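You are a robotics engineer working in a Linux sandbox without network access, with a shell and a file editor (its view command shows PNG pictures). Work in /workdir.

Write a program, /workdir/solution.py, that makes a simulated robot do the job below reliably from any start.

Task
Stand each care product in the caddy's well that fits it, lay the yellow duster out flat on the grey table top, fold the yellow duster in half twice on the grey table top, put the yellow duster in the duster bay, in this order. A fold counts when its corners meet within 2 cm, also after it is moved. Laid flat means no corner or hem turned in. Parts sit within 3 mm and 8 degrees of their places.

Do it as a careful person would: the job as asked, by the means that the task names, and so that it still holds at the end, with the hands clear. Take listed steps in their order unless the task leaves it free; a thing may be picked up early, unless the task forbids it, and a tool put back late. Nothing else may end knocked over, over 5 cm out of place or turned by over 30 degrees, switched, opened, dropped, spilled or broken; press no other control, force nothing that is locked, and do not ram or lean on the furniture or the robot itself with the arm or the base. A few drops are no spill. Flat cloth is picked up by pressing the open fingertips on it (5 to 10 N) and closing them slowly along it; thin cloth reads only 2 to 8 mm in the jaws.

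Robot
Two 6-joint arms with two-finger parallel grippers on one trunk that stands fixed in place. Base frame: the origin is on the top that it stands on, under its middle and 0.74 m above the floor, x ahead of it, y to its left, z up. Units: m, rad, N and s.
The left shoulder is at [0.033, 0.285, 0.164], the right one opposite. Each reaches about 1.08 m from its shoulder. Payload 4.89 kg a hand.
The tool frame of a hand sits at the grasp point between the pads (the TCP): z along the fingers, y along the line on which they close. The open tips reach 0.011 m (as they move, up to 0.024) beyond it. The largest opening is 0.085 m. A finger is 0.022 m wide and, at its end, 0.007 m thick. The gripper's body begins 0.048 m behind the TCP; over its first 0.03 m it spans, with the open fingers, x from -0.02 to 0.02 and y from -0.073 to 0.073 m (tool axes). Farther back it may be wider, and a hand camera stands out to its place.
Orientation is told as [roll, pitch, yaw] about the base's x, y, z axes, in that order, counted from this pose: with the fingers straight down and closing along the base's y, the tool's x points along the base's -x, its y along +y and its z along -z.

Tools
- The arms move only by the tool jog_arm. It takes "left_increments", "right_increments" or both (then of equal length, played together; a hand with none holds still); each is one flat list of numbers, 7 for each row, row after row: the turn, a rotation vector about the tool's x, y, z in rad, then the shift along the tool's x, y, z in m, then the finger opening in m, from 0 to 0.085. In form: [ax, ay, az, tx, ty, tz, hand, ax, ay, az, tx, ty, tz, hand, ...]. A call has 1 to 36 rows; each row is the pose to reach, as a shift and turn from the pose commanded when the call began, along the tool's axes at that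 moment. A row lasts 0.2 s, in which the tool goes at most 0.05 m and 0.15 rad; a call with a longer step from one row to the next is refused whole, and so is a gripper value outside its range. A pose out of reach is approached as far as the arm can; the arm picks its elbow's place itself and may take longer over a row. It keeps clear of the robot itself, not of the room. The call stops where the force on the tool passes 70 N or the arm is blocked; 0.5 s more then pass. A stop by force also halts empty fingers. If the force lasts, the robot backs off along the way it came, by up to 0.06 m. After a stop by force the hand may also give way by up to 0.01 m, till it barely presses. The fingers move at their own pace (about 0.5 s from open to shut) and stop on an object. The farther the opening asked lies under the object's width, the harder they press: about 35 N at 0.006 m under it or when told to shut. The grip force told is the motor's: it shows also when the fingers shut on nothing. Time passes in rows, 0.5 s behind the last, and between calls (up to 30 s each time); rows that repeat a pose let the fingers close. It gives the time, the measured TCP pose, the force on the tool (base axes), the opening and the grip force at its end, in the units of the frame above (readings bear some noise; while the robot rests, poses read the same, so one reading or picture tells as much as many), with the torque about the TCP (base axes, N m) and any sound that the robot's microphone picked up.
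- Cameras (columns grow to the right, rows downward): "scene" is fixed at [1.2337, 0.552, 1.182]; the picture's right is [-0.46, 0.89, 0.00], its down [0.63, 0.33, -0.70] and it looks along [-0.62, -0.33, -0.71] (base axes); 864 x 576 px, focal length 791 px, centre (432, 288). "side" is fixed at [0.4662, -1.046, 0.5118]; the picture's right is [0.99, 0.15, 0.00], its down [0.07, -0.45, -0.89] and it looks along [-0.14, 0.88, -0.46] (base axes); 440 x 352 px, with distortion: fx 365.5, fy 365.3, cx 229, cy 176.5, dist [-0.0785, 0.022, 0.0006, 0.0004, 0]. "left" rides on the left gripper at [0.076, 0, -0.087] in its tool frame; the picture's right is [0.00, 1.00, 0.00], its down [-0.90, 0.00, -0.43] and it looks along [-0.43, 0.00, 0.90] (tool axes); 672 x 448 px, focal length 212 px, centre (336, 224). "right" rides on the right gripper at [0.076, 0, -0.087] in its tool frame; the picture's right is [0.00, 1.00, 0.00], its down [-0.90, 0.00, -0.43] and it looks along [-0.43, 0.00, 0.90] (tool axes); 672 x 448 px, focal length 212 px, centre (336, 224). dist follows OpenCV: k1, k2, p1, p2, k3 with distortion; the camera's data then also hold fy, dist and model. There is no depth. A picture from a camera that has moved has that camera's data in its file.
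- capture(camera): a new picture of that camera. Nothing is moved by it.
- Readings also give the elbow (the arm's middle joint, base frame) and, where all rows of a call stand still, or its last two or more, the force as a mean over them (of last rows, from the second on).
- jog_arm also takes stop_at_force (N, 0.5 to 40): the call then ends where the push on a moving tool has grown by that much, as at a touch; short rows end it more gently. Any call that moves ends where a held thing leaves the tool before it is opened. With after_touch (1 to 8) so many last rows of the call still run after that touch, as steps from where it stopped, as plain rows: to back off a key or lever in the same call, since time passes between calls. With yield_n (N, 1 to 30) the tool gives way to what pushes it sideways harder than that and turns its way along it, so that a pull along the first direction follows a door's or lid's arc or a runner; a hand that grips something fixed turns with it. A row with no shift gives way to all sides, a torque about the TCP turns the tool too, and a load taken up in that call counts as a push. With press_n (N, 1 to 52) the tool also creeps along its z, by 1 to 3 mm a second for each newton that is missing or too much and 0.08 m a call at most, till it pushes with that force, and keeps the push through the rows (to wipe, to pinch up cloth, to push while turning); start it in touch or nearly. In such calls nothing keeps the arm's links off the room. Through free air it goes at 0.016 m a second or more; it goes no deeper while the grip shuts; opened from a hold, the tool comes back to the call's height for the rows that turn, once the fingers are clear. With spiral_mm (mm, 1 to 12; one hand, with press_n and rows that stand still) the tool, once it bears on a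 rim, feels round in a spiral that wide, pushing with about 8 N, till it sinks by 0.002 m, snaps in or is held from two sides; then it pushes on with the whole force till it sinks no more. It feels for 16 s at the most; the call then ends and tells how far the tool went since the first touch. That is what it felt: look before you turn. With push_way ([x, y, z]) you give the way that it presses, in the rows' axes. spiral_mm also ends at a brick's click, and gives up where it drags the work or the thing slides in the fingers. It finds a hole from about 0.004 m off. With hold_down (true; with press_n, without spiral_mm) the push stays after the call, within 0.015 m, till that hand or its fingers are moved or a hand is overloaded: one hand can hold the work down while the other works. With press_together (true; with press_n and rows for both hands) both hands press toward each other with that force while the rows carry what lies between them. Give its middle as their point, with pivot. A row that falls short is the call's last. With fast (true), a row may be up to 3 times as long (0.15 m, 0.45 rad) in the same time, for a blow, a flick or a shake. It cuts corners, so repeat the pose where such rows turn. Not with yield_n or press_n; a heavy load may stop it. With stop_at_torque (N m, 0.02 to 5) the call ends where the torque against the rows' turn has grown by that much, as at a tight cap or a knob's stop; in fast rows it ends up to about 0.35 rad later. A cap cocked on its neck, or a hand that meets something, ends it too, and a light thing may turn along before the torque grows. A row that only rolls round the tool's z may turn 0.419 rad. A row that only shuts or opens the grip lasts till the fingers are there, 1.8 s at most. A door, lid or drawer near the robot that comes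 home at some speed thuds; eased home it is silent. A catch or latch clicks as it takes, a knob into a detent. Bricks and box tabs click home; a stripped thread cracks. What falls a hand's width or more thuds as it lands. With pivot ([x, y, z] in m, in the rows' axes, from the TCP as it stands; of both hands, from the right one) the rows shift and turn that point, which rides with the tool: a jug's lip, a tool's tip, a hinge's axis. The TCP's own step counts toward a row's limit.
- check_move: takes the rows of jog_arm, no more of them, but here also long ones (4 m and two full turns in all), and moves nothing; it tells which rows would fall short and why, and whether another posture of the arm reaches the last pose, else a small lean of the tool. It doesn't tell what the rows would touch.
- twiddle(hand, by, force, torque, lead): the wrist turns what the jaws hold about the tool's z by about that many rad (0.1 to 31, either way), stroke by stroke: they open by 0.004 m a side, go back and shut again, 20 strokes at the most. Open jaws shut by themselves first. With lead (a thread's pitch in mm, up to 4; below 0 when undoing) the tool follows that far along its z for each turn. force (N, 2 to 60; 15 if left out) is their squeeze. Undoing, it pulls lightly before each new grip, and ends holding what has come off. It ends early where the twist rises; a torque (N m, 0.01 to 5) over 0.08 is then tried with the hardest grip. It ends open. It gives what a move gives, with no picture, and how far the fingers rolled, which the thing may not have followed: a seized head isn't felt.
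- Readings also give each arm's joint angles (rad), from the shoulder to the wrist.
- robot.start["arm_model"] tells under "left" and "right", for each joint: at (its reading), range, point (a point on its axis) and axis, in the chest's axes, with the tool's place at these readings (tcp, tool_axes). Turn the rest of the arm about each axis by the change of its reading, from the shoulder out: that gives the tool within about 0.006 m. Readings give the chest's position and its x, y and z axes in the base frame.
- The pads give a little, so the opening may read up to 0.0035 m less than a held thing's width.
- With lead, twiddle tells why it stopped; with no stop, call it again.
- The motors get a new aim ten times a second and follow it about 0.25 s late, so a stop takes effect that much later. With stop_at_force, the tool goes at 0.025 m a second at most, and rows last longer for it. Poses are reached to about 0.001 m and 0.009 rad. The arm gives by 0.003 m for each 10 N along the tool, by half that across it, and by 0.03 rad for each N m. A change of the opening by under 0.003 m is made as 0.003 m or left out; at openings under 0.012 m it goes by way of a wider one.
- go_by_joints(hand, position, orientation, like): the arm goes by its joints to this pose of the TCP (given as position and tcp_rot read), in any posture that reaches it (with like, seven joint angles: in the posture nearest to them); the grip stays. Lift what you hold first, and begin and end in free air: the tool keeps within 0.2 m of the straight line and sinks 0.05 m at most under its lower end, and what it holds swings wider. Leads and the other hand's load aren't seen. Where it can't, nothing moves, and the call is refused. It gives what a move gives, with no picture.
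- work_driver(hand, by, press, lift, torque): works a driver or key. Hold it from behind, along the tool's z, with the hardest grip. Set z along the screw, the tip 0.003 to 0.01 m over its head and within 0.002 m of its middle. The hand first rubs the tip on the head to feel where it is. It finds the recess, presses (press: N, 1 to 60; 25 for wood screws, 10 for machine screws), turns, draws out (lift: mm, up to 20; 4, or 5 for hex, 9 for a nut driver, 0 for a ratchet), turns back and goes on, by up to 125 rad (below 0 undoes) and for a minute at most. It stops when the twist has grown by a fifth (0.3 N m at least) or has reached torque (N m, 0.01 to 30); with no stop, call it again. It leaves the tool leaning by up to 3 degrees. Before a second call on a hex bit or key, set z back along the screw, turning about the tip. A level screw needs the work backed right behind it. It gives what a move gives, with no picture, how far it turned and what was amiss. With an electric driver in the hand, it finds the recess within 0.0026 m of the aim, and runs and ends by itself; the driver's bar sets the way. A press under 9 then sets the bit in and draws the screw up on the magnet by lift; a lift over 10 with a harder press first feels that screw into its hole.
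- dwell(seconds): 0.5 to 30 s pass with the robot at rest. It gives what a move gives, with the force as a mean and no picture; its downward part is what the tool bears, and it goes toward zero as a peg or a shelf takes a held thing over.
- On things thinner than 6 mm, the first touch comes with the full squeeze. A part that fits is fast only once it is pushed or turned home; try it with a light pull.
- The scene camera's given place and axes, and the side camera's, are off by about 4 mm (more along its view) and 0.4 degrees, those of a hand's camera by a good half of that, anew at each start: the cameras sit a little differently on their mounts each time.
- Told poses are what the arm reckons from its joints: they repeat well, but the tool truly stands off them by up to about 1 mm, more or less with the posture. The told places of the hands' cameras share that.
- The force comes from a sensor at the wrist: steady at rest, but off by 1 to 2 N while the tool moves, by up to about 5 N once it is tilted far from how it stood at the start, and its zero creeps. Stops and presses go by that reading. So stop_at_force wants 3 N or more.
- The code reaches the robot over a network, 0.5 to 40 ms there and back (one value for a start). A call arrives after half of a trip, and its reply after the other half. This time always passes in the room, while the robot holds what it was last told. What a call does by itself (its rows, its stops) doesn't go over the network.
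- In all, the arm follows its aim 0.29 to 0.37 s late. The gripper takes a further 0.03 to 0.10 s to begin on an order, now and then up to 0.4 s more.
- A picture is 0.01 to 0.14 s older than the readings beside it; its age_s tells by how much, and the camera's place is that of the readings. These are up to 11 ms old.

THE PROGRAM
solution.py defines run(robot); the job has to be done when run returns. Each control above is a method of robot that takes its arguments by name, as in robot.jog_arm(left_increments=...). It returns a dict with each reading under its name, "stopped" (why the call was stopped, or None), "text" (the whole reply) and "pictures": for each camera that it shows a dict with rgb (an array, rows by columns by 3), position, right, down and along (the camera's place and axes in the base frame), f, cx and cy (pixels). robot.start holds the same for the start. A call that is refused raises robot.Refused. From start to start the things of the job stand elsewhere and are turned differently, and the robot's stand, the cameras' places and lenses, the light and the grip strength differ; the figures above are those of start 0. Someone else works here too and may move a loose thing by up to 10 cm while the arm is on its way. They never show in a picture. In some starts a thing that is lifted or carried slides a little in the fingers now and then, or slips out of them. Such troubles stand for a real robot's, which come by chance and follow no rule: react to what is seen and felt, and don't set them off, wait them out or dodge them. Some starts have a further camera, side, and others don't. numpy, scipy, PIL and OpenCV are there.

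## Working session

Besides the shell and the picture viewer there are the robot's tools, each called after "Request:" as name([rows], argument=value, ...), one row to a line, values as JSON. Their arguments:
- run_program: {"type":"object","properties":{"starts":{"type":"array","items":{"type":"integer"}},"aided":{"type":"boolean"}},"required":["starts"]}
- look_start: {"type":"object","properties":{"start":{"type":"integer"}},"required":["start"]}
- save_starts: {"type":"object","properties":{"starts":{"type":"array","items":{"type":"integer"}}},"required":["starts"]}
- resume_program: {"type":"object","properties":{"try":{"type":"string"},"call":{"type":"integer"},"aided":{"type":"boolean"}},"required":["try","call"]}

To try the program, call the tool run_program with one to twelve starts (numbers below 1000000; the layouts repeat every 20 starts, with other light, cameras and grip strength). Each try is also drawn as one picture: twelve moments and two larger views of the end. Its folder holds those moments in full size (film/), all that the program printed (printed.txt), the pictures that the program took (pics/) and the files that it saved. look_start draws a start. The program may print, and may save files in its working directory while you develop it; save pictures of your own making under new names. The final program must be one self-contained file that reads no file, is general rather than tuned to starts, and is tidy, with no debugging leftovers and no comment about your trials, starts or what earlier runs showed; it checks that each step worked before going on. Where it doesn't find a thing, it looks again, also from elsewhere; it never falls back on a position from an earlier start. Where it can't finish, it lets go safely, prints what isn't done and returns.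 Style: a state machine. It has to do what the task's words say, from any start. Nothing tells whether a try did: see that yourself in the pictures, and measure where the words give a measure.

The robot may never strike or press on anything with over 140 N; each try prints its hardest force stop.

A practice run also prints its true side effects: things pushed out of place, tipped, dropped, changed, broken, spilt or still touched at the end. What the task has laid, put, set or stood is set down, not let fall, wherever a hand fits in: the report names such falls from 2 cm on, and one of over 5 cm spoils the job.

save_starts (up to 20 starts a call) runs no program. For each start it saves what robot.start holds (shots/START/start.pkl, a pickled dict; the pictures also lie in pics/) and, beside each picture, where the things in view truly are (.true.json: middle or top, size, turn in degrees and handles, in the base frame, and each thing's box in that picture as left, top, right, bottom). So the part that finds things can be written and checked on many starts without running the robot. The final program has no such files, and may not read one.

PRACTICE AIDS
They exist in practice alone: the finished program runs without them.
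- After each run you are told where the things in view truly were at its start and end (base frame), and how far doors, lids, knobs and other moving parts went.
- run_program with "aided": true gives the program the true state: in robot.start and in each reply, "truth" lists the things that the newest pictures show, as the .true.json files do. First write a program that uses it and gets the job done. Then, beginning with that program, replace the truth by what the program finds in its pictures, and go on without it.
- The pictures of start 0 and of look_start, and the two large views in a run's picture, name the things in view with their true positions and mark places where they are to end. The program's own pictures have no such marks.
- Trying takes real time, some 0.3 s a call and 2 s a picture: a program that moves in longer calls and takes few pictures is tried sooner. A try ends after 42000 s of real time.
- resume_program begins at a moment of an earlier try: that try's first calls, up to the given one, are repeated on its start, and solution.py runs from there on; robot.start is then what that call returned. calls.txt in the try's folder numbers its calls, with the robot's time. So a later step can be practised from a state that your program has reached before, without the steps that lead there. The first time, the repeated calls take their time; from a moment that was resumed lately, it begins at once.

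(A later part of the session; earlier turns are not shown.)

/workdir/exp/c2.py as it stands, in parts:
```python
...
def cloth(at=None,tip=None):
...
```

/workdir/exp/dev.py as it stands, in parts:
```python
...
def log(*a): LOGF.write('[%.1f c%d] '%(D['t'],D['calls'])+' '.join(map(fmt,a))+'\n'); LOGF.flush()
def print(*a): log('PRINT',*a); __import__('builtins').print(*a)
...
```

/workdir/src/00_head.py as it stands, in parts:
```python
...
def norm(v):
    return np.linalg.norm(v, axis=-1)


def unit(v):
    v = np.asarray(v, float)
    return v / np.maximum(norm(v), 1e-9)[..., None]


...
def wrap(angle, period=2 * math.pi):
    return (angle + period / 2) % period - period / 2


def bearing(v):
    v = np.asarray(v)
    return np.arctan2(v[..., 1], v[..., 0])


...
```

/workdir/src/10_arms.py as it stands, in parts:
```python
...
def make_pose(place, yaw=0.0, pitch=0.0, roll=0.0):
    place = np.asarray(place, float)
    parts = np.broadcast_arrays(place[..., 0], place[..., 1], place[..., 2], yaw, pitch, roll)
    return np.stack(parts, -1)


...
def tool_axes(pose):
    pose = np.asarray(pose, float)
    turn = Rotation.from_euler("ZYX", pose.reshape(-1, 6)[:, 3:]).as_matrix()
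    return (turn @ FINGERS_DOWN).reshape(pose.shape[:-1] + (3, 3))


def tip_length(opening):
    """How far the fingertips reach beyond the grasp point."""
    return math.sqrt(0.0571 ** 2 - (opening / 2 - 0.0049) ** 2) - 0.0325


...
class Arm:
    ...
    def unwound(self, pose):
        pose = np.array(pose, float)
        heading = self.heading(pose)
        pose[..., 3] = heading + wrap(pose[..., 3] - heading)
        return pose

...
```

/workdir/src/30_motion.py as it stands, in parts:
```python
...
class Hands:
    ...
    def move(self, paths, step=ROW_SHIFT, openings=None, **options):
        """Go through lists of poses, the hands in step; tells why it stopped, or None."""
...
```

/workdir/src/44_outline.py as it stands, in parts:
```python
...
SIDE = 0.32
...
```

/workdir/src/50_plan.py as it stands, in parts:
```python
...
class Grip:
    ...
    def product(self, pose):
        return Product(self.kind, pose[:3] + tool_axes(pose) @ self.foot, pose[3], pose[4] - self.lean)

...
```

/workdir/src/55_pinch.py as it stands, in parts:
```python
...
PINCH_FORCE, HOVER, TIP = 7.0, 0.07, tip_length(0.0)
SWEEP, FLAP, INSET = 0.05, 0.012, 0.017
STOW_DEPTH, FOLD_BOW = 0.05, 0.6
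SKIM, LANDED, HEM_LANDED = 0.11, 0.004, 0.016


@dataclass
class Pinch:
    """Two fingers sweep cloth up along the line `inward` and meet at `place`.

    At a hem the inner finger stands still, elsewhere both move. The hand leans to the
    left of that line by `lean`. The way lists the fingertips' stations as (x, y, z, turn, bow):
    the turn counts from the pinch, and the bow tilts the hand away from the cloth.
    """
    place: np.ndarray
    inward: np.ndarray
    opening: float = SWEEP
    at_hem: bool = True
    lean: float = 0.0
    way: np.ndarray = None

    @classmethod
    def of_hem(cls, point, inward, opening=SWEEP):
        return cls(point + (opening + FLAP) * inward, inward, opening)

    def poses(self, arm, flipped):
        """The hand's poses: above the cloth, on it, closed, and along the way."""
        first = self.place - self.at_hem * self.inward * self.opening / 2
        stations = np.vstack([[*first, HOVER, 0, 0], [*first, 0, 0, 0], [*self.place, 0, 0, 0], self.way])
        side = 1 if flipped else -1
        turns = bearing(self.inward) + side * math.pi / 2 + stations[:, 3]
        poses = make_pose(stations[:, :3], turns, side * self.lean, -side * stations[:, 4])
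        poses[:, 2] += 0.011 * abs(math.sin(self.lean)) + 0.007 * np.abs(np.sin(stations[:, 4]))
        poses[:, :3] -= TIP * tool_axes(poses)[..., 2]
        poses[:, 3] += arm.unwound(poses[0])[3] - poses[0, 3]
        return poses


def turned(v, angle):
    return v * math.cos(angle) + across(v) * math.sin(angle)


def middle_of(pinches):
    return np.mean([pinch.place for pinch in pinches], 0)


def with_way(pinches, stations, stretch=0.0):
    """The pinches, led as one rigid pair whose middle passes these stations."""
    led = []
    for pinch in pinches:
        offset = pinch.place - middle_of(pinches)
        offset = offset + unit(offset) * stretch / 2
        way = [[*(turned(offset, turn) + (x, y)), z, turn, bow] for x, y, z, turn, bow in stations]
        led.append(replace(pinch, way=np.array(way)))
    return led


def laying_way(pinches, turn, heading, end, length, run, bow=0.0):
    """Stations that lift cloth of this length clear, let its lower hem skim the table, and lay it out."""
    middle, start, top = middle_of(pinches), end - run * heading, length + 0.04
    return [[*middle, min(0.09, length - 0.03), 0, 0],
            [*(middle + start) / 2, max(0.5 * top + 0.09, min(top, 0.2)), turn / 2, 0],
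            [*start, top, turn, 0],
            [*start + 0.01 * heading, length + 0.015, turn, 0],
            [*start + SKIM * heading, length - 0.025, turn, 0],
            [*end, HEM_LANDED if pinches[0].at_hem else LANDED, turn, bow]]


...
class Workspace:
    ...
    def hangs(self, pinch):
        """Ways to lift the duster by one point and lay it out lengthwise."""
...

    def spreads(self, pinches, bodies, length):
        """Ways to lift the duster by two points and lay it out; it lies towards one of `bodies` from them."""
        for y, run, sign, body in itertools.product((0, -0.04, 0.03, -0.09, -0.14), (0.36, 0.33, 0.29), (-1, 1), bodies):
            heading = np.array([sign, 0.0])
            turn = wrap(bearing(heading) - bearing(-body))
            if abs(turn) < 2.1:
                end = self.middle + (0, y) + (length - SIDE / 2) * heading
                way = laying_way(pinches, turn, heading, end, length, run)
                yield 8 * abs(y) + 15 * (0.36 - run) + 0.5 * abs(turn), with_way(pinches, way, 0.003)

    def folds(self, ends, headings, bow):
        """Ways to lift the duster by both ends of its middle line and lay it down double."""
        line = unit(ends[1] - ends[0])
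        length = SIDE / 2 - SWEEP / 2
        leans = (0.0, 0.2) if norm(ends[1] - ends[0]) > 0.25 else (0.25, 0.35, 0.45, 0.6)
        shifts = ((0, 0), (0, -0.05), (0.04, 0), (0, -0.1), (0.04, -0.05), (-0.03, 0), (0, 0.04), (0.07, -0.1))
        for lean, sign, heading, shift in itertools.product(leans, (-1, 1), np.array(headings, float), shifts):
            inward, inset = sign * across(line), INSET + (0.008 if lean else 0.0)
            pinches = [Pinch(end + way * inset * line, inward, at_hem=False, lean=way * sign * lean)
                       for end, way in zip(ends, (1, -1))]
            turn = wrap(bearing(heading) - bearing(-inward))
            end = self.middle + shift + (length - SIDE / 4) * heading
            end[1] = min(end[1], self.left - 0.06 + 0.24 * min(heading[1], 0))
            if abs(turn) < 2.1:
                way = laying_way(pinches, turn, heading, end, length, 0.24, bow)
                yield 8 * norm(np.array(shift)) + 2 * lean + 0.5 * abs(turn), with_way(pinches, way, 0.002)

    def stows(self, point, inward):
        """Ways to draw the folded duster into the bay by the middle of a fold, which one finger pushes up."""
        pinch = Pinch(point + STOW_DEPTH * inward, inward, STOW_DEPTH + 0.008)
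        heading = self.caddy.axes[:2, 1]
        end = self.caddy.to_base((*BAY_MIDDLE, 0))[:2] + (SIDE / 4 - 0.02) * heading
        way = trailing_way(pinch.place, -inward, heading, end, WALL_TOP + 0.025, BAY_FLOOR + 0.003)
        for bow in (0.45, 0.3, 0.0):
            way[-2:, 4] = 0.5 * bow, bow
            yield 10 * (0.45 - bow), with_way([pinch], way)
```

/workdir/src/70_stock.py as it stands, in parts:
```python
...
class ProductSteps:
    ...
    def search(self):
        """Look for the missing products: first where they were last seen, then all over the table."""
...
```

```bash
cd /workdir; cat exp/v8.py exp/mk_states.py exp/t_fitpairs.py exp/t_pairs.py; cat tools.py; ls runs
```

```text
# variants of the release after a spread, and of the folds
VARS='ABCDEF'; X=dict(k=0,var=None)
_unfold=DusterSteps.next_to_unfold; _spread=DusterSteps.spread; _cp=DusterSteps.corner_pinch; _flat=DusterSteps.lies_flat
FOLD_BOW=(0.6,0.01,0.9)[START%3]
def lies_flat(s,o):
    f=_flat(s,o); log('FLAT?',f,'after',X['var'])
    if len(s.moves)>=13 and o.area<.9*SIDE**2: Job.VISITS[State.INSPECT]=0
    return (X['k']>=5 and f) or (X['k']>=7 and o.area>.93*SIDE**2)
def spread(s):
    global LANDED,FLAP
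    good=s.outline.area>.7*SIDE**2
    v=X['var']=VARS[(X['k']+START)%6] if good else 'B'; X['k']+=good; log('VARIANT',v,good)
    LANDED,FLAP={'A':(.002,.005),'B':(.008,.005),'C':(.018,.005),'D':(.004,.010),'E':(.016,.012),'F':(.008,.005)}[v]
    X['on']=v
    try: return _spread(s)
    finally: LANDED,FLAP=.004,.005; X['on']=None
def corner_pinch(s,k,along,body):
    return Pinch.of_hem(k.place,k.inward) if X.get('on')=='F' else _cp(s,k,along,body)
def release2(s):
    H=s.hands; v=X.get('on')
    if v not in ('D','E'): return release(s)
    out={h:-turned(p.inward,p.way[-1,3]) for h,(p,_) in s.plan.items()}; place=np.mean([H.aim[h][:2] for h in out],0)
    if v=='E':
        H.go({h:moved(H.aim[h],(*(-.016*out[h]),-.013)) for h in out},.01)
        H.play({h:np.array([moved(H.aim[h],f*.022*out[h]) for f in (0,0,.25,.5,.75,1)]) for h in out},press_n=3)
    f=np.clip(np.arange(-1,8)/6,0,1); w=.052
    H.play({h:np.array([moved(H.aim[h],(*(x*w/2*out[h]),tip_length(x*w)-TIP)) for x in f]) for h in out},{h:f*w for h in out},press_n=3)
    s.plan=None; H.go({h:moved(H.aim[h],(0,0,.08)) for h in out},.03)
    for h in out: snap(h,'up')
    return place
_fw=DusterSteps.folded_well
def folded_well(s,o): log('FOLDED?',s.folds,_fw(s,o)); return True
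_stow=DusterSteps.stow
def stow(s):
    X['stows']=X.get('stows',0)+1
    return _stow(s) if X['stows']<3 else State.FINISH
DusterSteps.lies_flat=lies_flat; DusterSteps.spread=spread; DusterSteps.corner_pinch=corner_pinch; DusterSteps.release=release2; DusterSteps.folded_well=folded_well; DusterSteps.stow=stow
import sys; sys.path.insert(0,'/workdir')
from vt import *
import seq
S=[]
for run in sorted(r for p in sys.argv[1:] for r in glob.glob(f'runs/{p}_start*')):
    A=seq.actions(run); tm=TableMap(); head=None; last=None
    for a in A:
        c=pickle.load(open(glob.glob(f"{run}/cap_{a['cap']:03d}_*.pkl")[0],'rb')); c['rgb']=cv2.imdecode(c['png'],1)[:,:,::-1].copy()
        o=tm.outline(pic(c,c['mount']),true_caddy(c)); d=c['truth']['yellow duster']
        if o and last not in('FOLD','STOW'):
            S.append(dict(run=run,cap=a['cap'],points=o.points,area=o.area,middle=o.middle,cut=o.cut,corners=[(k.place,k.edges,k.lengths) for k in o.corners],true=np.array(d['own_corners']),open=d['lies_open'],head=head,last=last,sides=o.sides,dent=o.dent,frame=o.frame))
        if a['pinch'] and not a['note']:
            last=a['state']; head=np.array([0,-1.]) if last=='HANG' else np.array([np.sign(np.mean([p[5][0] for p in a['pinch']])-o.middle[0]*0-c['truth']['oak caddy']['centre'][0]+.01),0])
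        else: head=last=None
pickle.dump(S,open('/workdir/exp/states_%s.pkl'%sys.argv[1],'wb')); print(len(S))
import sys; sys.path.insert(0,'/workdir')
from vt import *
from scipy.optimize import minimize
S=[s for p in sys.argv[1:] for s in pickle.load(open('exp/states_%s.pkl'%p,'rb'))]
names=['c','short','long','beyond','angsum','angmin','minlen','along','trailmax','trailmin','bends']
def feats(s,a,b):
    P=s['points']; d=norm(b.place-a.place); al=unit(b.place-a.place); beyond=-((P-a.place)@across(al)).min()
    h=s['head']; tr=[0,0] if h is None else [((P@h).max()-k.place@h)/np.ptp(P@h) for k in (a,b)]
    ang=[abs(k.angle-math.pi/2) for k in (a,b)]
    bends=np.arccos(np.clip([a.edges[0]@al,-b.edges[1]@al],-1,1))
    return [1,max(.32-d,0)*100,max(d-.33,0)*100,min(beyond,.06)*100,sum(ang),min(ang),sum(min(k.lengths.min(),.1) for k in (a,b))*10,(min(a.lengths[0],.3)+min(b.lengths[1],.3))*10,max(tr),min(tr),bends.sum()]
X=[];Y=[];G=[];E=[]
for g,s in enumerate(S):
    if s['open']>.88: continue
    K=[Corner(*k) for k in s['corners']]; T=s['true'][:,:2]
    for a,b in itertools.permutations(K,2):
        if not .2<norm(a.place-b.place)<.40: continue
        da,db=norm(T-a.place),norm(T-b.place); e=min(math.hypot(da[i],db[(i+w)%4]) for i in range(4) for w in (1,-1))
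        X.append(feats(s,a,b)); Y.append(math.exp(-e**2/(2*.03**2))); G.append(g); E.append(e)
X,Y,G,E=map(np.array,(X,Y,G,E))
def fitw(cols):
    Z=X[:,cols]; f=lambda w:(np.logaddexp(0,Z@w)-Y*(Z@w)).sum()+.05*w[1:]@w[1:]
    r=minimize(f,np.zeros(len(cols))); sc=Z@r.x
    best=[(S[g],sc[G==g].max(),E[G==g][sc[G==g].argmax()],E[G==g].min()) for g in np.unique(G)]
    print('loss %.1f'%r.fun,{names[c]:round(w,2) for c,w in zip(cols,r.x)},'meanq',np.mean([math.exp(-b[2]**2/.0018) for b in best if b[0]['last'] in('KITE','SPREAD')]).round(3)); return best
fitw(list(range(11))); best=fitw([0,1,2,3,4,6,8,9]); fitw([0,1,2,3,4,8,9]); fitw([0,1,2,3,4,6,7,8])
for last in (None,'HANG','KITE','SPREAD'):
    print(last,' '.join('%.1f:%d/%d'%(b[1],1000*b[2],1000*b[3]) for b in sorted(best,key=lambda b:-b[1]) if b[0]['last']==last))
import sys; sys.path.insert(0,'/workdir')
from vt import *
S=[s for p in sys.argv[1:] for s in pickle.load(open('exp/states_%s.pkl'%p,'rb'))]
for s in S:
    if s['last'] not in('KITE','SPREAD') or s['open']>.88: continue
    K=[Corner(*k) for k in s['corners']]; P=s['points']; h=s['head']; T=s['true'][:,:2]; dep=(P@h).max()-(P@h).min()
    print(s['run'][9:],s['cap'],s['last'],s['open'],'depth %.2f'%dep,' | '.join('%d:%3.0f a%3.0f L%2.0f,%2.0f t%.2f'%(norm(T-k.place).argmin(),1000*norm(T-k.place).min(),math.degrees(k.angle),*100*k.lengths,((P@h).max()-k.place@h)/dep) for k in K))
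import pickle, glob, json, cv2, numpy as np, os, sys
def load(run, pat='*'):
    out=[]
    for f in sorted(glob.glob(f'{run}/pics/{pat}.json')):
        if 'true' in f: continue
        c=json.load(open(f))
        for k in ('position','right','down','along'): c[k]=np.array(c[k])
        c['rgb']=cv2.imread(f[:-5]+'.png')[:,:,::-1].copy(); c['name']=os.path.basename(f)[:-5]
        out.append(c)
    return out
def grid(ims,cols,path,labels=None,scale=1.0,bgr=False):
    ims=[(i if i.ndim==3 else cv2.cvtColor(i.astype('u1'),cv2.COLOR_GRAY2BGR)) for i in ims]
    ims=[np.ascontiguousarray(i if bgr else i[:,:,::-1]).copy() for i in ims]
    if scale!=1: ims=[cv2.resize(i,None,fx=scale,fy=scale,interpolation=cv2.INTER_AREA if scale<1 else cv2.INTER_CUBIC) for i in ims]
    h=max(i.shape[0] for i in ims); w=max(i.shape[1] for i in ims)
    rows=(len(ims)+cols-1)//cols
    G=np.zeros((rows*h,cols*w,3),'u1')
    for k,i in enumerate(ims):
        if labels: cv2.putText(i,str(labels[k]),(4,16),0,.5,(0,0,255),1,cv2.LINE_AA)
        G[k//cols*h:k//cols*h+i.shape[0],k%cols*w:k%cols*w+i.shape[1]]=i
    cv2.imwrite(path,G)
if __name__=='__main__':
    run=sorted(glob.glob('runs/'+sys.argv[1]+'*'))[0]
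    sel=sys.argv[2] if len(sys.argv)>2 else '*'
    cs=[c for s in sel.split(',') for c in load(run,s)]
    cs=[c for c in cs if not c['name'].startswith('000') or sel!='*']
    cs.sort(key=lambda c:c['name'])
    sc=float(sys.argv[3]) if len(sys.argv)>3 else 1; cols=int(sys.argv[4]) if len(sys.argv)>4 else 3
    ims=[c['rgb'] if c['rgb'].shape[1]==672 else cv2.resize(c['rgb'],(672,448),interpolation=cv2.INTER_AREA) for c in cs]
    grid(ims,cols,'v/g.png',[c['name'] for c in cs],sc)
def proj(c,P):
    Q=np.asarray(P,float)-c['position']; z=Q@c['along']
    return np.stack([c['cx']+c['f']*(Q@c['right'])/z-.5,c['cy']+c['f']*(Q@c['down'])/z-.5],-1)
def rect(c,x0,x1,y0,y1,z,res):
    X,Y=np.meshgrid(np.arange(x0,x1,res),np.arange(y0,y1,res),indexing='ij')
    uv=proj(c,np.stack([X,Y,0*X+z],-1)).astype('f4')
    return cv2.remap(c['rgb'],uv[...,0],uv[...,1],cv2.INTER_CUBIC)
def caps(run,pat='*'):
    out=[]
    for f in sorted(glob.glob(f'{run}/cap_*_{pat}.pkl')):
        c=pickle.load(open(f,'rb')); c['rgb']=cv2.imdecode(c['png'],1)[:,:,::-1].copy(); c['file']=f; out.append(c)
    return out
002_start0
003_start0
003_start6
004_start0
004_start1
004_start12
004_start14
004_start15
004_start2
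004_start3
004_start4
004_start5
004_start6
004_start7
004_start9
005_start6
006_start6
007_start0
007_start1
007_start10
007_start12
007_start13
007_start16
007_start17
007_start2
007_start3
007_start4
007_start6
007_start8
008_start0
008_start1
008_start11
008_start12
008_start14
008_start17
008_start19
008_start3
008_start5
008_start6
008_start7
008_start9
009_start1
010_start1
011_start1
012_start1
013_start1
014_start1
015_start1
```

```bash
cd /workdir; python3 seq.py 008 0,1,2,4 0 7 0.0024 7; grep -c . runs/008_start1/log.txt
```

```text
566Traceback (most recent call last):
  File "/workdir/seq.py", line 20, in <module>
    run=f'runs/{pre}_start{s}'; A=actions(run); A=A[first:][:n]; cs={int(c['file'].split('cap_')[1][:3]):c for c in tools.caps(run,'inspect')}
                                  ~~~~~~~^^^^^
  File "/workdir/seq.py", line 5, in actions
    for l in open(run+'/log.txt'):
             ~~~~^^^^^^^^^^^^^^^^
FileNotFoundError: [Errno 2] No such file or directory: 'runs/008_start2/log.txt'
```

```bash
cd /workdir; python3 seq.py 008 0,1,5,7,9 0 7 0.0024 7
```

```text
(no output)
```

View /workdir/v/g.png

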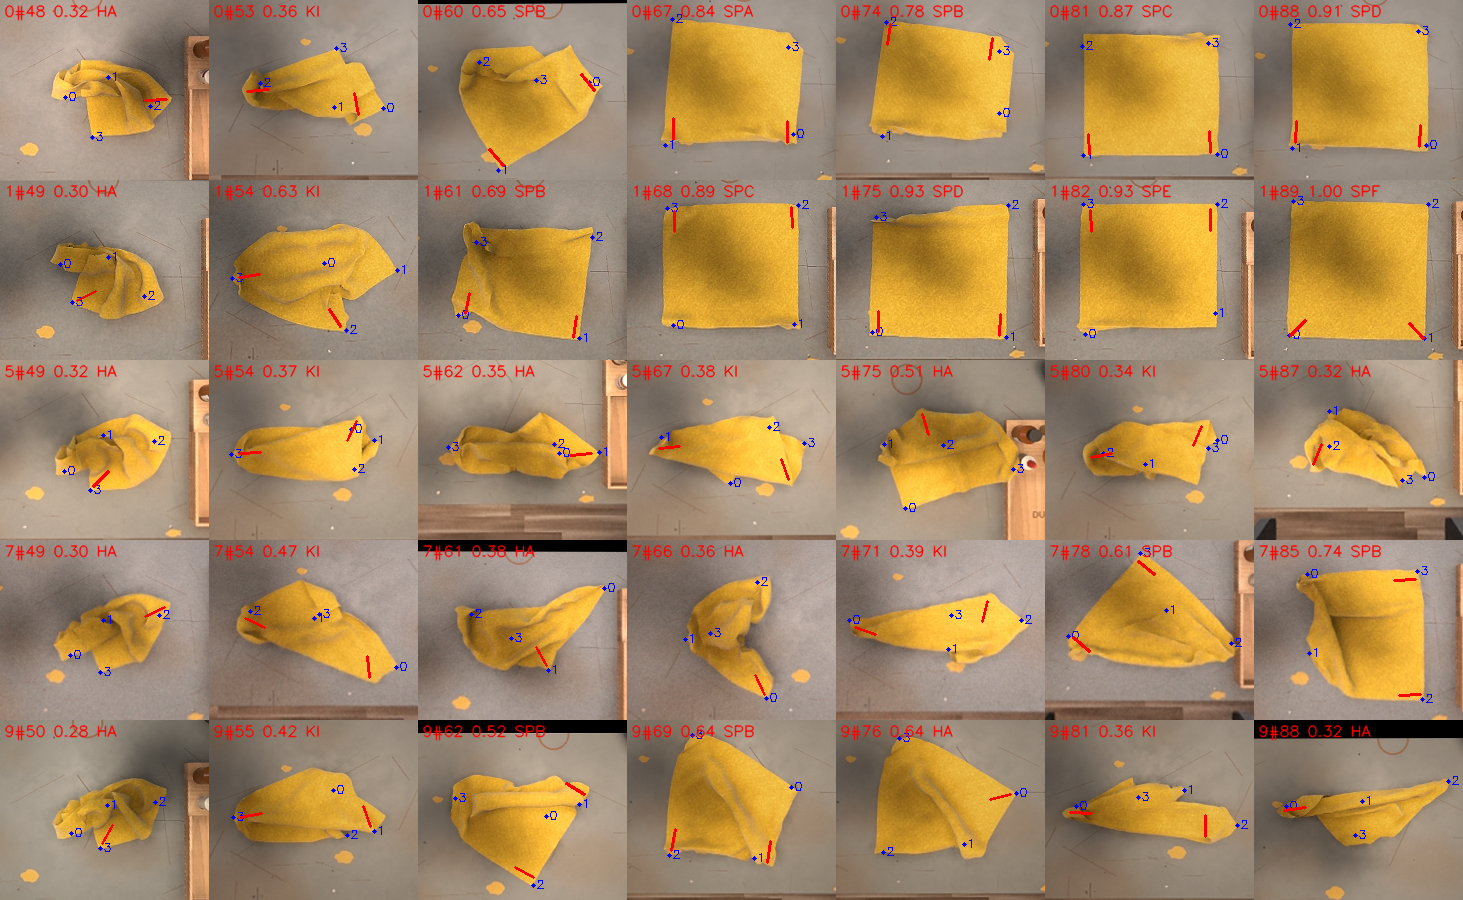

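```bash
cd /workdir; cp -r src old/src_before_policy; python3 - <<'EOF'
import re
p='src/55_pinch.py'; s=open(p).read()
s=s.replace('''STOW_DEPTH, FOLD_BOW = 0.05, 0.6
SKIM, LANDED, HEM_LANDED = 0.11, 0.004, 0.016
''','''STOW_DEPTH, FOLDED_THICKNESS, FOLD_BOW = 0.034, 0.005, 0.6
SKIM, LANDED, HEM_LANDED = 0.11, 0.004, 0.016
WIDEST_HOLD, LIFTED = 0.315, 6
''')
a=s.index('@dataclass\nclass Pinch'); b=s.index('def turned(v, angle)')
s=s[:a]+'''@dataclass
class Pinch:
    """Two fingers sweep cloth up along the line `inward` and meet at `place`.

    At a hem the inner finger stands still, elsewhere both move. The hand leans to the left
    of that line by `lean`, and the outer finger starts lower than the inner one by `step`.
    The way lists the fingertips' stations as (x, y, z, turn, bow): the turn counts from the
    pinch, and the bow tilts the hand away from the cloth.
    """
    place: np.ndarray
    inward: np.ndarray
    opening: float = SWEEP
    at_hem: bool = True
    lean: float = 0.0
    step: float = 0.0
    way: np.ndarray = None

    @classmethod
    def of_hem(cls, point, inward, opening=SWEEP):
        return cls(point + (opening + FLAP) * inward, inward, opening)

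    def posed(self, stations, yaw, tips=TIP):
        side = np.sign(math.sin(yaw - bearing(self.inward)))
        poses = make_pose(stations[:, :3], yaw + stations[:, 3], side * self.lean, -side * stations[:, 4])
        poses[:, 2] += 0.011 * abs(math.sin(self.lean)) + 0.007 * np.abs(np.sin(stations[:, 4]))
        poses[:, :3] -= tips * tool_axes(poses)[..., 2]
        return poses

    def poses(self, arm, flipped):
        """The hand's poses: above the cloth, on it, closed, and along the way."""
        first = self.place - self.at_hem * self.inward * self.opening / 2
        stations = np.vstack([[*first, HOVER, 0, 0], [*first, 0, 0, 0], [*self.place, 0, 0, 0], self.way])
        poses = self.posed(stations, bearing(self.inward) + (math.pi if flipped else -math.pi) / 2)
        poses[:, 3] += arm.unwound(poses[0])[3] - poses[0, 3]
        return poses

    def sweep(self, yaw):
        """The rows and openings that close the fingers with both tips down."""
        openings = self.opening * (1 - np.clip(np.arange(-1, 10) / 8, 0, 1))
        bows = np.arcsin(np.minimum(self.step / np.maximum(openings, 0.001), 0.3))
        places = self.place - self.at_hem * self.inward * (openings / 2 * np.cos(bows))[:, None]
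        stations = np.column_stack([places, 0.003 + openings / 2 * np.sin(bows), np.zeros_like(bows), bows])
        return self.posed(stations, yaw, np.array([[tip_length(opening)] for opening in openings])), openings


'''+s[b:]
a=s.index('def with_way'); b=s.index('def laying_way')
s=s[:a]+'''def with_way(pinches, stations, stretch=0.0):
    """The pinches, led as a pair whose middle passes these stations; the stretch is told for each or for all."""
    led = []
    for pinch in pinches:
        offset = pinch.place - middle_of(pinches)
        way = [[*(turned(offset + unit(offset) * more / 2, turn) + (x, y)), z, turn, bow]
               for (x, y, z, turn, bow), more in zip(stations, np.broadcast_to(stretch, len(stations)))]
        led.append(replace(pinch, way=np.array(way)))
    return led


'''+s[b:]
a=s.index('    def spreads(self'); b=s.index('    def folds(self')
s=s[:a]+'''    def spreads(self, pinches, bodies, width, slack):
        """Ways to lift the duster by two points and lay it out; it lies towards one of `bodies` from them.

        If it may be slack between them, the hands are free to part once it hangs.
        """
        length, shifts, runs = SIDE - SWEEP - FLAP, (0, -0.04, 0.03, -0.09, -0.14), (0.36, 0.33, 0.29)
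        parting = max(WIDEST_HOLD - norm(pinches[1].place - pinches[0].place), 0.0) * slack
        middle = np.minimum(self.middle, (1.0, self.left - 0.06 - width / 2))
        for y, run, sign, body in itertools.product(shifts, runs, (-1, 1), bodies):
            heading = np.array([sign, 0.0])
            turn = wrap(bearing(heading) - bearing(-body))
            if abs(turn) < 2.1:
                way = laying_way(pinches, turn, heading, middle + (0, y) + (length - SIDE / 2) * heading, length, run)
                stretch = np.repeat([0.003, max(parting, 0.003)], 3)
                yield 8 * abs(y) + 15 * (0.36 - run) + 0.5 * abs(turn), with_way(pinches, way, stretch)

'''+s[b:]
s=s.replace('''        pinch = Pinch(point + STOW_DEPTH * inward, inward, STOW_DEPTH + 0.008)''','''        pinch = Pinch(point + STOW_DEPTH * inward, inward, STOW_DEPTH + 0.008, step=FOLDED_THICKNESS)''')
open(p,'w').write(s)
EOF
cat exp/t_held.py vt.py; grep -n "fit_held\|STATE\|PRINT\|plan_transfer" runs/008_start3/log.txt | cut -c1-230 | head -120
```

```text
from vt import *
M=pickle.load(open('exp/mounts.pkl','rb')); ims=[];lab=[];E=[]
for r in RUNS:
    C=tools.caps(r); sv=[pic(c,M[r,c['cam']]) for c in C if c['tag']=='survey']
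    tb=[c for c in C if 'grey table top' in c['truth']][0]['truth']['grey table top']['top']
    print(r[-7:],'table',(find_table(sv).mean(0)-tb[:2])*1e3); last={}
    for c in C:
        t=c['tag'].split(' ',1)
        if c['cam']=='scene' or t[0] not in ('hover','gripped','above'): continue
        k=[k for k in KINDS if k.name==t[1]][0]; p=pic(c,M[r,c['cam']]); pose=c['poses'][c['cam']]; T=true_product(c,k)
        others=[true_product(c,o) for o in KINDS if o is not k and NAMES[o.name] in c['truth'] and c['truth'][NAMES[o.name]]['tilt']<10]
        if t[0]=='hover':
            F,met=fit_product([p],Product(k,T.origin+(.002,-.002,0),T.yaw+.06),others); last['h']=((F.origin-T.origin)[:2]*1e3,met,math.degrees(F.yaw-T.yaw)*k.square); last['F']=F
        if t[0]=='gripped':
            loc=(last['F'].point(k.grip_height)-pose[:3])@tool_axes(pose); loc[1]=0; last['loc']=loc; last['pitch']=pose[4]
        if t[0]=='above':
            g=pose[:3]+tool_axes(pose)@last['loc']; tilt=pose[4]-last['pitch']
            S=Product(k,g-k.grip_height*turned_axes(pose[3],tilt)[:,2],pose[3],tilt); t0=time.time()
            F,met=fit_held(p,S,others); TC=true_caddy(c)
            cad,cm=fit_caddy([p],Caddy(TC.origin+(.001,.001,0),TC.yaw),others+[F])
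            est=F.origin-cad.seat(k).origin; tr=T.origin-TC.seat(k).origin; e=(est-tr)@turned_axes(pose[3]); tt=c['truth'][NAMES[k.name]]['tilt']
            E.append(e)
            flag=norm(e[:2])>.001 or abs(e[2])>.002 or met<.6 or cm<.7
            if flag or '-v' in sys.argv or norm(F.origin-S.origin)>.003: print('  %-12s hov'%k.name,last['h'][0],'%.2f %.0f'%last['h'][1:],'| slid',(F.origin-S.origin)@turned_axes(pose[3])*1e3,'tilt %.1f/%d met %.2f %.2f'%(math.degrees(F.tilt),tt,met,cm),'err',e*1e3,'cad',(cad.origin-TC.origin)[:2]*1e3,'%.1fs'%(time.time()-t0))
            if flag: ims.append(draw(p,[F,cad],None,2,others)[200:700,420:920]); lab.append(r[-7:]+k.name)
print(np.mean(E,0)*1e3,np.std(E,0)*1e3,np.median(np.abs(E),0)*1e3)
if ims: tools.grid(ims[:12],4,'v/g.png',lab,.9)
"""offline helpers for vision tests"""
import glob,pickle,cv2,numpy as np,sys,time,math,tools
src=''.join(open(f).read() for f in sorted(glob.glob('/workdir/src/[0-4]*.py')))
exec(compile(src,'src','exec'),globals())
NAMES={'beeswax tin':'beeswax tin','paint pot':'touch-up paint pot','filler stick':'wax filler stick','scratch pen':'scratch pen','glue bottle':'glue bottle','oil bottle':'oak oil bottle','wax brush':'wax brush'}
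_s=pickle.load(open('/workdir/shots/0/start.pkl','rb')); ARM={h:Arm(_s,h) for h in HANDS}
def pic(c,mount=np.zeros(6)):
    arms=c.get('arms') or joined(*(whole(ARM[h].body(c['poses'][h],min(max(c['widths'][h],0),OPEN))) for h in HANDS))
    p=Picture(c,arms,mount); p.c=c; return p
def true_caddy(c):
    t=c['truth']['oak caddy']; y=math.radians(t['yaw']-90)
    return Caddy(at_height(np.array(t['centre'][:2])-.105*direction(y),0.),y)
def true_product(c,k):
    t=c['truth'][NAMES[k.name]]
    return Product(k,at_height(t['centre'],t['foot_top_z'][0]),math.radians(t['yaw']))
def draw(p,things,box=None,s=3,others=()):
    im=cv2.resize(p.c['rgb'],None,fx=s,fy=s,interpolation=cv2.INTER_CUBIC); U=[]
    for t in things:
        pts,n,px,l,cl=nearest_edges(p,t,others,1.5); u=p.project(t.origin+pts@t.axes.T); U.append(u)
        for a in u: cv2.circle(im,tuple(np.round(((a+.5)*s-.5)*8).astype(int)),8,(0,255,0),-1,cv2.LINE_AA,3)
    if box:
        m=np.concatenate(U); m=(m.min(0)+m.max(0))/2 if len(m) else np.array([336,224]); im=cv2.getRectSubPix(im,(box*s,box*s),tuple(map(float,m*s)))
    return im
RUNS=sorted(glob.glob('/workdir/runs/004_start*'),key=lambda r:int(r.split('start')[1]))
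np.set_printoptions(precision=2,suppress=True,linewidth=170)
1:[0.0 c0] STATE SURVEY
29:[28.2 c17] STATE SEARCH
36:[39.5 c19] STATE CHOOSE
37:[39.5 c19]   plan_transfer 0.6s beeswax tin [3.2588, right, 0.45, [0.1497, -0.2903, 0.0467, 1.0472, 0.45, 0.0], [0.3066, 0.3307, 0.0527, 0.0005, 0.45, 0.0]]
38:[39.5 c19] STATE PICK
48:[47.7 c24] STATE CARRY
51:[50.8 c26] PRINT carry: stopped in row 8 (right hand): the held thing left the tool; the commanded pose is now the measured one
52:[50.8 c26] STATE RECOVER_PRODUCT
54:[51.6 c27] STATE CHOOSE
55:[51.6 c27] STATE SEARCH
62:[53.5 c29] STATE CHOOSE
63:[53.5 c29]   plan_transfer 0.2s beeswax tin [0.9361, right, 0.0, [0.2052, -0.0938, 0.0475, 0.0, -0.0, 0.0], [0.3024, 0.3307, 0.0537, -0.2613, 0.0, 0.0]]
64:[53.5 c29] STATE PICK
74:[60.1 c34] STATE CARRY
77:[64.1 c36] STATE INSERT
79:[64.1 c37]   fit_held 0.2s 0.8578 beeswax tin@[0.3026, 0.331, 0.1244] y-0.27 t0.00 true [[0.302, 0.33, 0.147], [0.125, 0.168], 0]
83:[65.7 c39]   fit_held 0.2s 0.8505 beeswax tin@[0.3025, 0.3306, 0.0555] y-0.27 t0.01 true [[0.302, 0.33, 0.077], [0.056, 0.099], 0]
92:[72.0 c44] STATE CHOOSE
93:[72.0 c44]   plan_transfer 0.3s paint pot [1.0401, right, 0.26, [0.4801, -0.4589, 0.0578, -0.0, 0.26, 0.0], [0.2562, 0.4076, 0.0642, 0.0009, 0.26, 0.0]]
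94:[72.0 c44] STATE PICK
104:[81.6 c49] STATE CARRY
107:[87.7 c51] STATE INSERT
109:[87.7 c52]   fit_held 0.0s 0.8965 paint pot@[0.2527, 0.4081, 0.1247] y-0.00 t0.01 true [[0.254, 0.407, 0.154], [0.124, 0.184], 1]
113:[89.2 c54]   fit_held 0.3s 0.8552 paint pot@[0.2535, 0.4078, 0.0555] y-0.00 t0.01 true [[0.254, 0.407, 0.085], [0.055, 0.115], 1]
122:[95.3 c59] STATE CHOOSE
123:[95.3 c59]   plan_transfer 0.0s filler stick [0.0733, right, 0.0, [0.5537, -0.2282, 0.0615, -0.4883, 0.0, 0.0], [0.3126, 0.4049, 0.0675, 0.0004, 0.0, 0.0]]
124:[95.3 c59] STATE PICK
134:[104.8 c64] STATE CARRY
137:[109.7 c66] STATE INSERT
139:[109.7 c67]   fit_held 0.2s 0.8112 filler stick@[0.3134, 0.4053, 0.1256] y-0.00 t-0.00 true [[0.314, 0.405, 0.155], [0.125, 0.185], 0]
143:[111.3 c69]   fit_held 0.2s 0.8031 filler stick@[0.3122, 0.4045, 0.0547] y-0.00 t0.00 true [[0.312, 0.404, 0.085], [0.055, 0.115], 0]
152:[117.6 c74] STATE CHOOSE
153:[117.6 c74]   plan_transfer 0.6s scratch pen [2.0978, right, -0.35, [0.2688, -0.2691, 0.0737, -0.7854, -0.35, 0.0], [0.2463, 0.3493, 0.0796, 2.8793, -0.35, 0.0]]
154:[117.6 c74] STATE PICK
164:[129.5 c79] STATE CARRY
167:[136.8 c81] STATE INSERT
169:[136.8 c82]   fit_held 0.2s 0.6185 scratch pen@[0.2319, 0.3546, 0.1139] y2.88 t-0.10 true [[0.242, 0.351, 0.162], [0.124, 0.199], 0]
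173:[138.5 c84]   fit_held 0.2s 0.645 scratch pen@[0.2421, 0.3509, 0.0557] y2.88 t0.00 true [[0.247, 0.348, 0.104], [0.066, 0.143], 6]
184:[146.9 c90] STATE CHOOSE
185:[146.9 c90] STATE SEARCH
201:[157.3 c94] STATE CHOOSE
202:[157.3 c94]   plan_transfer 0.1s scratch pen None
203:[157.3 c94]   plan_transfer 0.1s glue bottle [0.0003, left, 0.0, [0.4854, -0.1564, 0.0599, -0.0, -0.0, 0.0], [0.3106, 0.2561, 0.0657, -0.002, 0.0, 0.0]]
204:[157.3 c94] STATE PICK
214:[171.1 c99] STATE CARRY
217:[175.0 c101] STATE INSERT
219:[175.0 c102]   fit_held 0.2s 0.843 glue bottle@[0.3089, 0.2564, 0.1252] y-0.00 t0.01 true [[0.308, 0.255, 0.169], [0.125, 0.213], 0]
223:[176.7 c104]   fit_held 0.2s 0.8611 glue bottle@[0.3106, 0.2567, 0.0558] y-0.00 t0.00 true [[0.31, 0.255, 0.099], [0.055, 0.143], 0]
232:[182.8 c109] STATE CHOOSE
233:[182.8 c109]   plan_transfer 0.1s scratch pen None
234:[182.8 c109]   plan_transfer 0.1s oil bottle [0.0002, left, 0.0, [0.3788, -0.1947, 0.0771, -0.0, 0.0, 0.0], [0.2511, 0.2507, 0.0829, -0.0013, 0.0, 0.0]]
235:[182.8 c109] STATE PICK
245:[192.0 c114] STATE CARRY
248:[196.1 c116] STATE INSERT
250:[196.1 c117]   fit_held 0.3s 0.7983 oil bottle@[0.2513, 0.2515, 0.1253] y0.00 t-0.00 true [[0.251, 0.25, 0.177], [0.124, 0.229], 0]
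254:[197.8 c119]   fit_held 0.3s 0.7557 oil bottle@[0.2504, 0.2514, 0.0556] y0.00 t0.00 true [[0.25, 0.25, 0.107], [0.054, 0.16], 0]
263:[203.9 c124] STATE CHOOSE
264:[203.9 c124]   plan_transfer 0.1s scratch pen None
265:[203.9 c124]   plan_transfer 0.7s wax brush [3.435, left, -0.35, [0.2311, -0.3566, 0.0815, -3.4034, -0.35, 0.0], [0.2447, 0.3007, 0.0874, 1.8329, -0.35, 0.0]]
266:[203.9 c124] STATE PICK
276:[217.4 c129] STATE CARRY
280:[227.7 c132] STATE INSERT
282:[227.7 c133]   fit_held 0.2s 0.7075 wax brush@[0.2437, 0.3061, 0.1239] y1.83 t0.01 true [[0.244, 0.305, 0.177], [0.124, 0.23], 0]
286:[229.4 c135]   fit_held 0.3s 0.7337 wax brush@[0.2425, 0.3055, 0.056] y1.83 t0.00 true [[0.243, 0.304, 0.109], [0.056, 0.162], 0]
295:[235.6 c140] STATE CHOOSE
296:[235.6 c140]   plan_transfer 0.1s scratch pen None
297:[235.6 c140] STATE CHECK_WELLS
301:[239.0 c142] STATE INSPECT
307:[242.6 c144] STATE HANG
320:[263.1 c155] STATE INSPECT
326:[268.2 c157] STATE KITE
341:[288.7 c170] STATE INSPECT
347:[291.6 c172] STATE SPREAD
363:[310.4 c185] STATE INSPECT
369:[313.7 c187] STATE SPREAD
385:[333.4 c200] STATE INSPECT
391:[336.7 c202] STATE SPREAD
409:[361.4 c217] STATE INSPECT
415:[364.7 c219] STATE SPREAD
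431:[385.3 c232] STATE INSPECT
437:[388.5 c234] STATE SPREAD
453:[407.7 c247] STATE INSPECT
459:[410.9 c249] STATE SPREAD
475:[432.0 c262] STATE INSPECT
481:[435.1 c264] STATE SPREAD
497:[453.9 c277] STATE INSPECT
503:[457.3 c279] STATE SPREAD
519:[477.1 c292] STATE INSPECT
524:[480.3 c294] STATE FOLD
539:[508.9 c307] STATE INSPECT
544:[512.3 c309] STATE FOLD
559:[536.4 c322] STATE INSPECT
565:[542.7 c325] STATE STOW
571:[552.7 c329] PRINT stow: the duster was not pinched
572:[552.7 c329] STATE RECOVER_DUSTER
575:[555.8 c331] STATE INSPECT
580:[559.3 c333] STATE STOW
593:[577.8 c344] STATE INSPECT
598:[579.1 c346] STATE STOW
600:[582.6 c347] PRINT Not done: the scratch pen is not in its well; the duster is not in its bay
```

```bash
cd /workdir; cat > exp/t_heldlog.py <<'EOF'
import glob,re,sys,numpy as np
for f in sorted(r for p in sys.argv[1:] for r in glob.glob(f'runs/{p}_start*/log.txt')):
    cap=None; n=0; sc=[]
    for l in open(f):
        m=re.search(r'cap (\d+) (\w+) ',l)
        if m: cap=m.groups()
        m=re.search(r'fit_held \S+ (\S+) (.*?)@(\[.*?\]) y(\S+) t(\S+) true (.*)',l)
        if not m: continue
        s,k,o,y,t,tr=m.groups(); o=np.array(eval(o)); tr=eval(tr); n+=1; sc.append(float(s))
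        if not tr: continue
        e=np.r_[o[:2]-tr[0][:2],o[2]-tr[1][0]]*1000
        slid=min(abs(tr[1][0]-z) for z in (.125,.0555,.08))
        if np.abs(e).max()>2.2 or slid>.0025 or tr[2]>2 or float(s)<.66: print(f[5:-8],cap,k,'score',s,'yaw',y,'t',t,'err',e.round(),'truez',tr[1][0],'tilt',tr[2])
    print('   ',f[5:-8],n,np.percentile(sc,[0,25,50,100]).round(2))
EOF
python3 exp/t_heldlog.py 007 008
```

```text
Traceback (most recent call last):
  File "/workdir/exp/t_heldlog.py", line 14, in <module>
    print('   ',f[5:-8],n,np.percentile(sc,[0,25,50,100]).round(2))
                          ~~~~~~~~~~~~~^^^^^^^^^^^^^^^^^^
IndexError: index -1 is out of bounds for axis 0 with size 0
```

```bash
cd /workdir; sed -i 's/^    print(.   .,f\[5:-8\],n,/    if n: print("   ",f[5:-8],n,/' exp/t_heldlog.py; python3 exp/t_heldlog.py 008; grep -h "PRINT" runs/008_start*/log.txt | cut -c1-150 | sed 's/^\[[^]]*\]//' | sort | uniq -c
```

```text
008_start0 ('14', 'right') beeswax tin score 0.8085 yaw 0.00 t 0.01 err [ 3.  0. -1.] truez 0.057 tilt 0
    008_start0 14 [0.67 0.81 0.82 0.92]
008_start1 ('38', 'left') oil bottle score 0.7815 yaw 0.00 t -0.01 err [-1. -1.  3.] truez 0.123 tilt 0
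008_start1 ('39', 'left') oil bottle score 0.8166 yaw 0.01 t 0.00 err [ 0. -1.  2.] truez 0.054 tilt 0
    008_start1 14 [0.7  0.75 0.8  0.92]
008_start11 ('23', 'left') paint pot score 0.6575 yaw 1.83 t 0.00 err [-1. -1.  0.] truez 0.127 tilt 1
008_start11 ('28', 'left') filler stick score 0.662 yaw 3.14 t -0.01 err [-3. -1. -4.] truez 0.125 tilt 1
008_start11 ('29', 'left') filler stick score 0.6589 yaw 3.14 t 0.00 err [-2. -1. -2.] truez 0.059 tilt 0
008_start11 ('37', 'left') scratch pen score 0.6261 yaw 1.30 t 0.02 err [-1. -0. -1.] truez 0.126 tilt 1
008_start11 ('47', 'left') oil bottle score 0.6115 yaw 0.25 t 0.01 err [ 1. -0.  0.] truez 0.126 tilt 1
008_start11 ('48', 'left') oil bottle score 0.6276 yaw 0.25 t -0.01 err [ 1. -0.  0.] truez 0.055 tilt 0
008_start11 ('77', 'left') wax brush score 0.5878 yaw -1.33 t -0.00 err [ 0. -1.  0.] truez 0.124 tilt 1
    008_start11 16 [0.59 0.65 0.67 0.9 ]
008_start12 ('39', 'left') oil bottle score 0.6528 yaw -2.09 t -0.00 err [-1.  0.  1.] truez 0.055 tilt 0
008_start12 ('43', 'right') wax brush score 0.8147 yaw 2.36 t -0.01 err [-2.  0.  0.] truez 0.129 tilt 1
    008_start12 14 [0.65 0.79 0.81 0.89]
008_start14 ('17', 'left') paint pot score 0.0208 yaw -0.00 t -0.00 err [-18. 177.  80.] truez 0.0 tilt 0
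008_start14 ('27', 'right') filler stick score 0.7021 yaw 1.58 t 0.00 err [ 0.  2. -0.] truez 0.129 tilt 0
008_start14 ('32', 'right') scratch pen score 0.6324 yaw -0.78 t 0.01 err [ 1. -0. -0.] truez 0.124 tilt 1
008_start14 ('37', 'right') glue bottle score 0.8749 yaw 0.00 t 0.00 err [ 1. -0.  1.] truez 0.122 tilt 0
008_start14 ('42', 'left') oil bottle score 0.7039 yaw -2.09 t -0.01 err [ 0. -1.  2.] truez 0.121 tilt 0
008_start14 ('47', 'right') wax brush score 0.891 yaw 2.36 t 0.00 err [0. 1. 0.] truez 0.129 tilt 0
    008_start14 15 [0.02 0.7  0.84 0.89]
008_start17 ('12', 'right') beeswax tin score 0.8971 yaw -0.27 t 0.00 err [ 3. -1. -1.] truez 0.125 tilt 0
008_start17 ('13', 'right') beeswax tin score 0.8722 yaw -0.27 t 0.00 err [ 3. -1.  1.] truez 0.055 tilt 1
008_start17 ('22', 'right') filler stick score 0.8007 yaw -0.00 t -0.00 err [ 3. -0. -1.] truez 0.125 tilt 0
008_start17 ('23', 'right') filler stick score 0.8204 yaw -0.00 t 0.01 err [ 3.  1. -0.] truez 0.056 tilt 0
008_start17 ('38', 'left') oil bottle score 0.7937 yaw -0.00 t 0.00 err [-0. -1.  1.] truez 0.053 tilt 0
008_start17 ('42', 'right') wax brush score 0.8717 yaw 0.26 t 0.00 err [3. 0. 2.] truez 0.124 tilt 0
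008_start17 ('43', 'right') wax brush score 0.7526 yaw 0.26 t 0.00 err [2. 1. 2.] truez 0.054 tilt 0
    008_start17 14 [0.75 0.8  0.82 0.9 ]
008_start19 ('12', 'right') beeswax tin score 0.9149 yaw -0.25 t 0.01 err [ 3. -1. -1.] truez 0.124 tilt 0
008_start19 ('13', 'right') beeswax tin score 0.8814 yaw -0.26 t 0.00 err [ 3. -0. -0.] truez 0.056 tilt 0
008_start19 ('22', 'right') filler stick score 0.8129 yaw 0.01 t -0.00 err [ 3. -1. -0.] truez 0.125 tilt 1
008_start19 ('23', 'right') filler stick score 0.7124 yaw 0.01 t 0.00 err [ 3. -0. -0.] truez 0.056 tilt 1
008_start19 ('33', 'right') glue bottle score 0.7935 yaw 0.00 t 0.00 err [ 3. -1.  1.] truez 0.055 tilt 1
    008_start19 14 [0.7  0.73 0.78 0.91]
008_start3 ('31', 'right') scratch pen score 0.6185 yaw 2.88 t -0.10 err [-10.   4. -10.] truez 0.124 tilt 0
008_start3 ('32', 'right') scratch pen score 0.645 yaw 2.88 t 0.00 err [ -5.   3. -10.] truez 0.066 tilt 6
    008_start3 14 [0.62 0.74 0.81 0.9 ]
008_start5 ('38', 'left') oil bottle score 0.7282 yaw 0.00 t -0.01 err [3. 0. 1.] truez 0.123 tilt 0
    008_start5 14 [0.73 0.75 0.78 0.89]
008_start6 ('52', 'right') filler stick score 0.4538 yaw 3.14 t -0.01 err [ -4.   0. -11.] truez 0.124 tilt 0
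008_start6 ('57', 'left') scratch pen score 0.5838 yaw -0.01 t 0.01 err [ 4.  0. -5.] truez 0.125 tilt 0
008_start6 ('58', 'left') scratch pen score 0.5847 yaw -0.00 t 0.00 err [ 5.  1. -5.] truez 0.06 tilt 1
008_start6 ('59', 'left') scratch pen score 0.6331 yaw -0.00 t 0.02 err [ 1.  1. -8.] truez 0.055 tilt 8
    008_start6 13 [0.45 0.63 0.7  0.92]
008_start7 ('12', 'right') beeswax tin score 0.8047 yaw -0.26 t 0.01 err [ 3.  0. -0.] truez 0.124 tilt 0
008_start7 ('13', 'right') beeswax tin score 0.779 yaw -0.27 t 0.01 err [ 3.  0. -0.] truez 0.056 tilt 1
008_start7 ('23', 'right') filler stick score 0.7146 yaw 0.00 t -0.00 err [ 3.  0. -1.] truez 0.056 tilt 0
    008_start7 14 [0.71 0.75 0.78 0.85]
008_start9 ('17', 'right') paint pot score 0.5639 yaw -1.04 t 0.01 err [0. 1. 1.] truez 0.12 tilt 0
008_start9 ('18', 'right') paint pot score 0.6068 yaw -1.05 t -0.02 err [ 0. -1.  2.] truez 0.054 tilt 1
008_start9 ('35', 'right') glue bottle score 0.8437 yaw 0.00 t 0.00 err [ 0. -1.  2.] truez 0.122 tilt 0
    008_start9 14 [0.56 0.73 0.82 0.9 ]
      8  PRINT Not done: the duster is not folded and in its bay
      2  PRINT Not done: the duster is not in its bay
      1  PRINT Not done: the paint pot is not in its well; the scratch pen is not in its well; the duster is not folded and in its bay
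      1  PRINT Not done: the scratch pen is not in its well; the duster is not in its bay
      1  PRINT carry: stopped in row 4 (left hand): the held thing left the tool; the commanded pose is now the measured one
      1  PRINT carry: stopped in row 8 (right hand): the held thing left the tool; the commanded pose is now the measured one
      1  PRINT hang: the left hand fell short
      1  PRINT inspect: the left hand fell short
      1  PRINT kite: no clear way for the right hand
      2  PRINT kite: the duster cannot be reached
      1  PRINT pick: the beeswax tin is not between the fingers
      1  PRINT stow: the duster has slipped
      2  PRINT stow: the duster was not pinched
```

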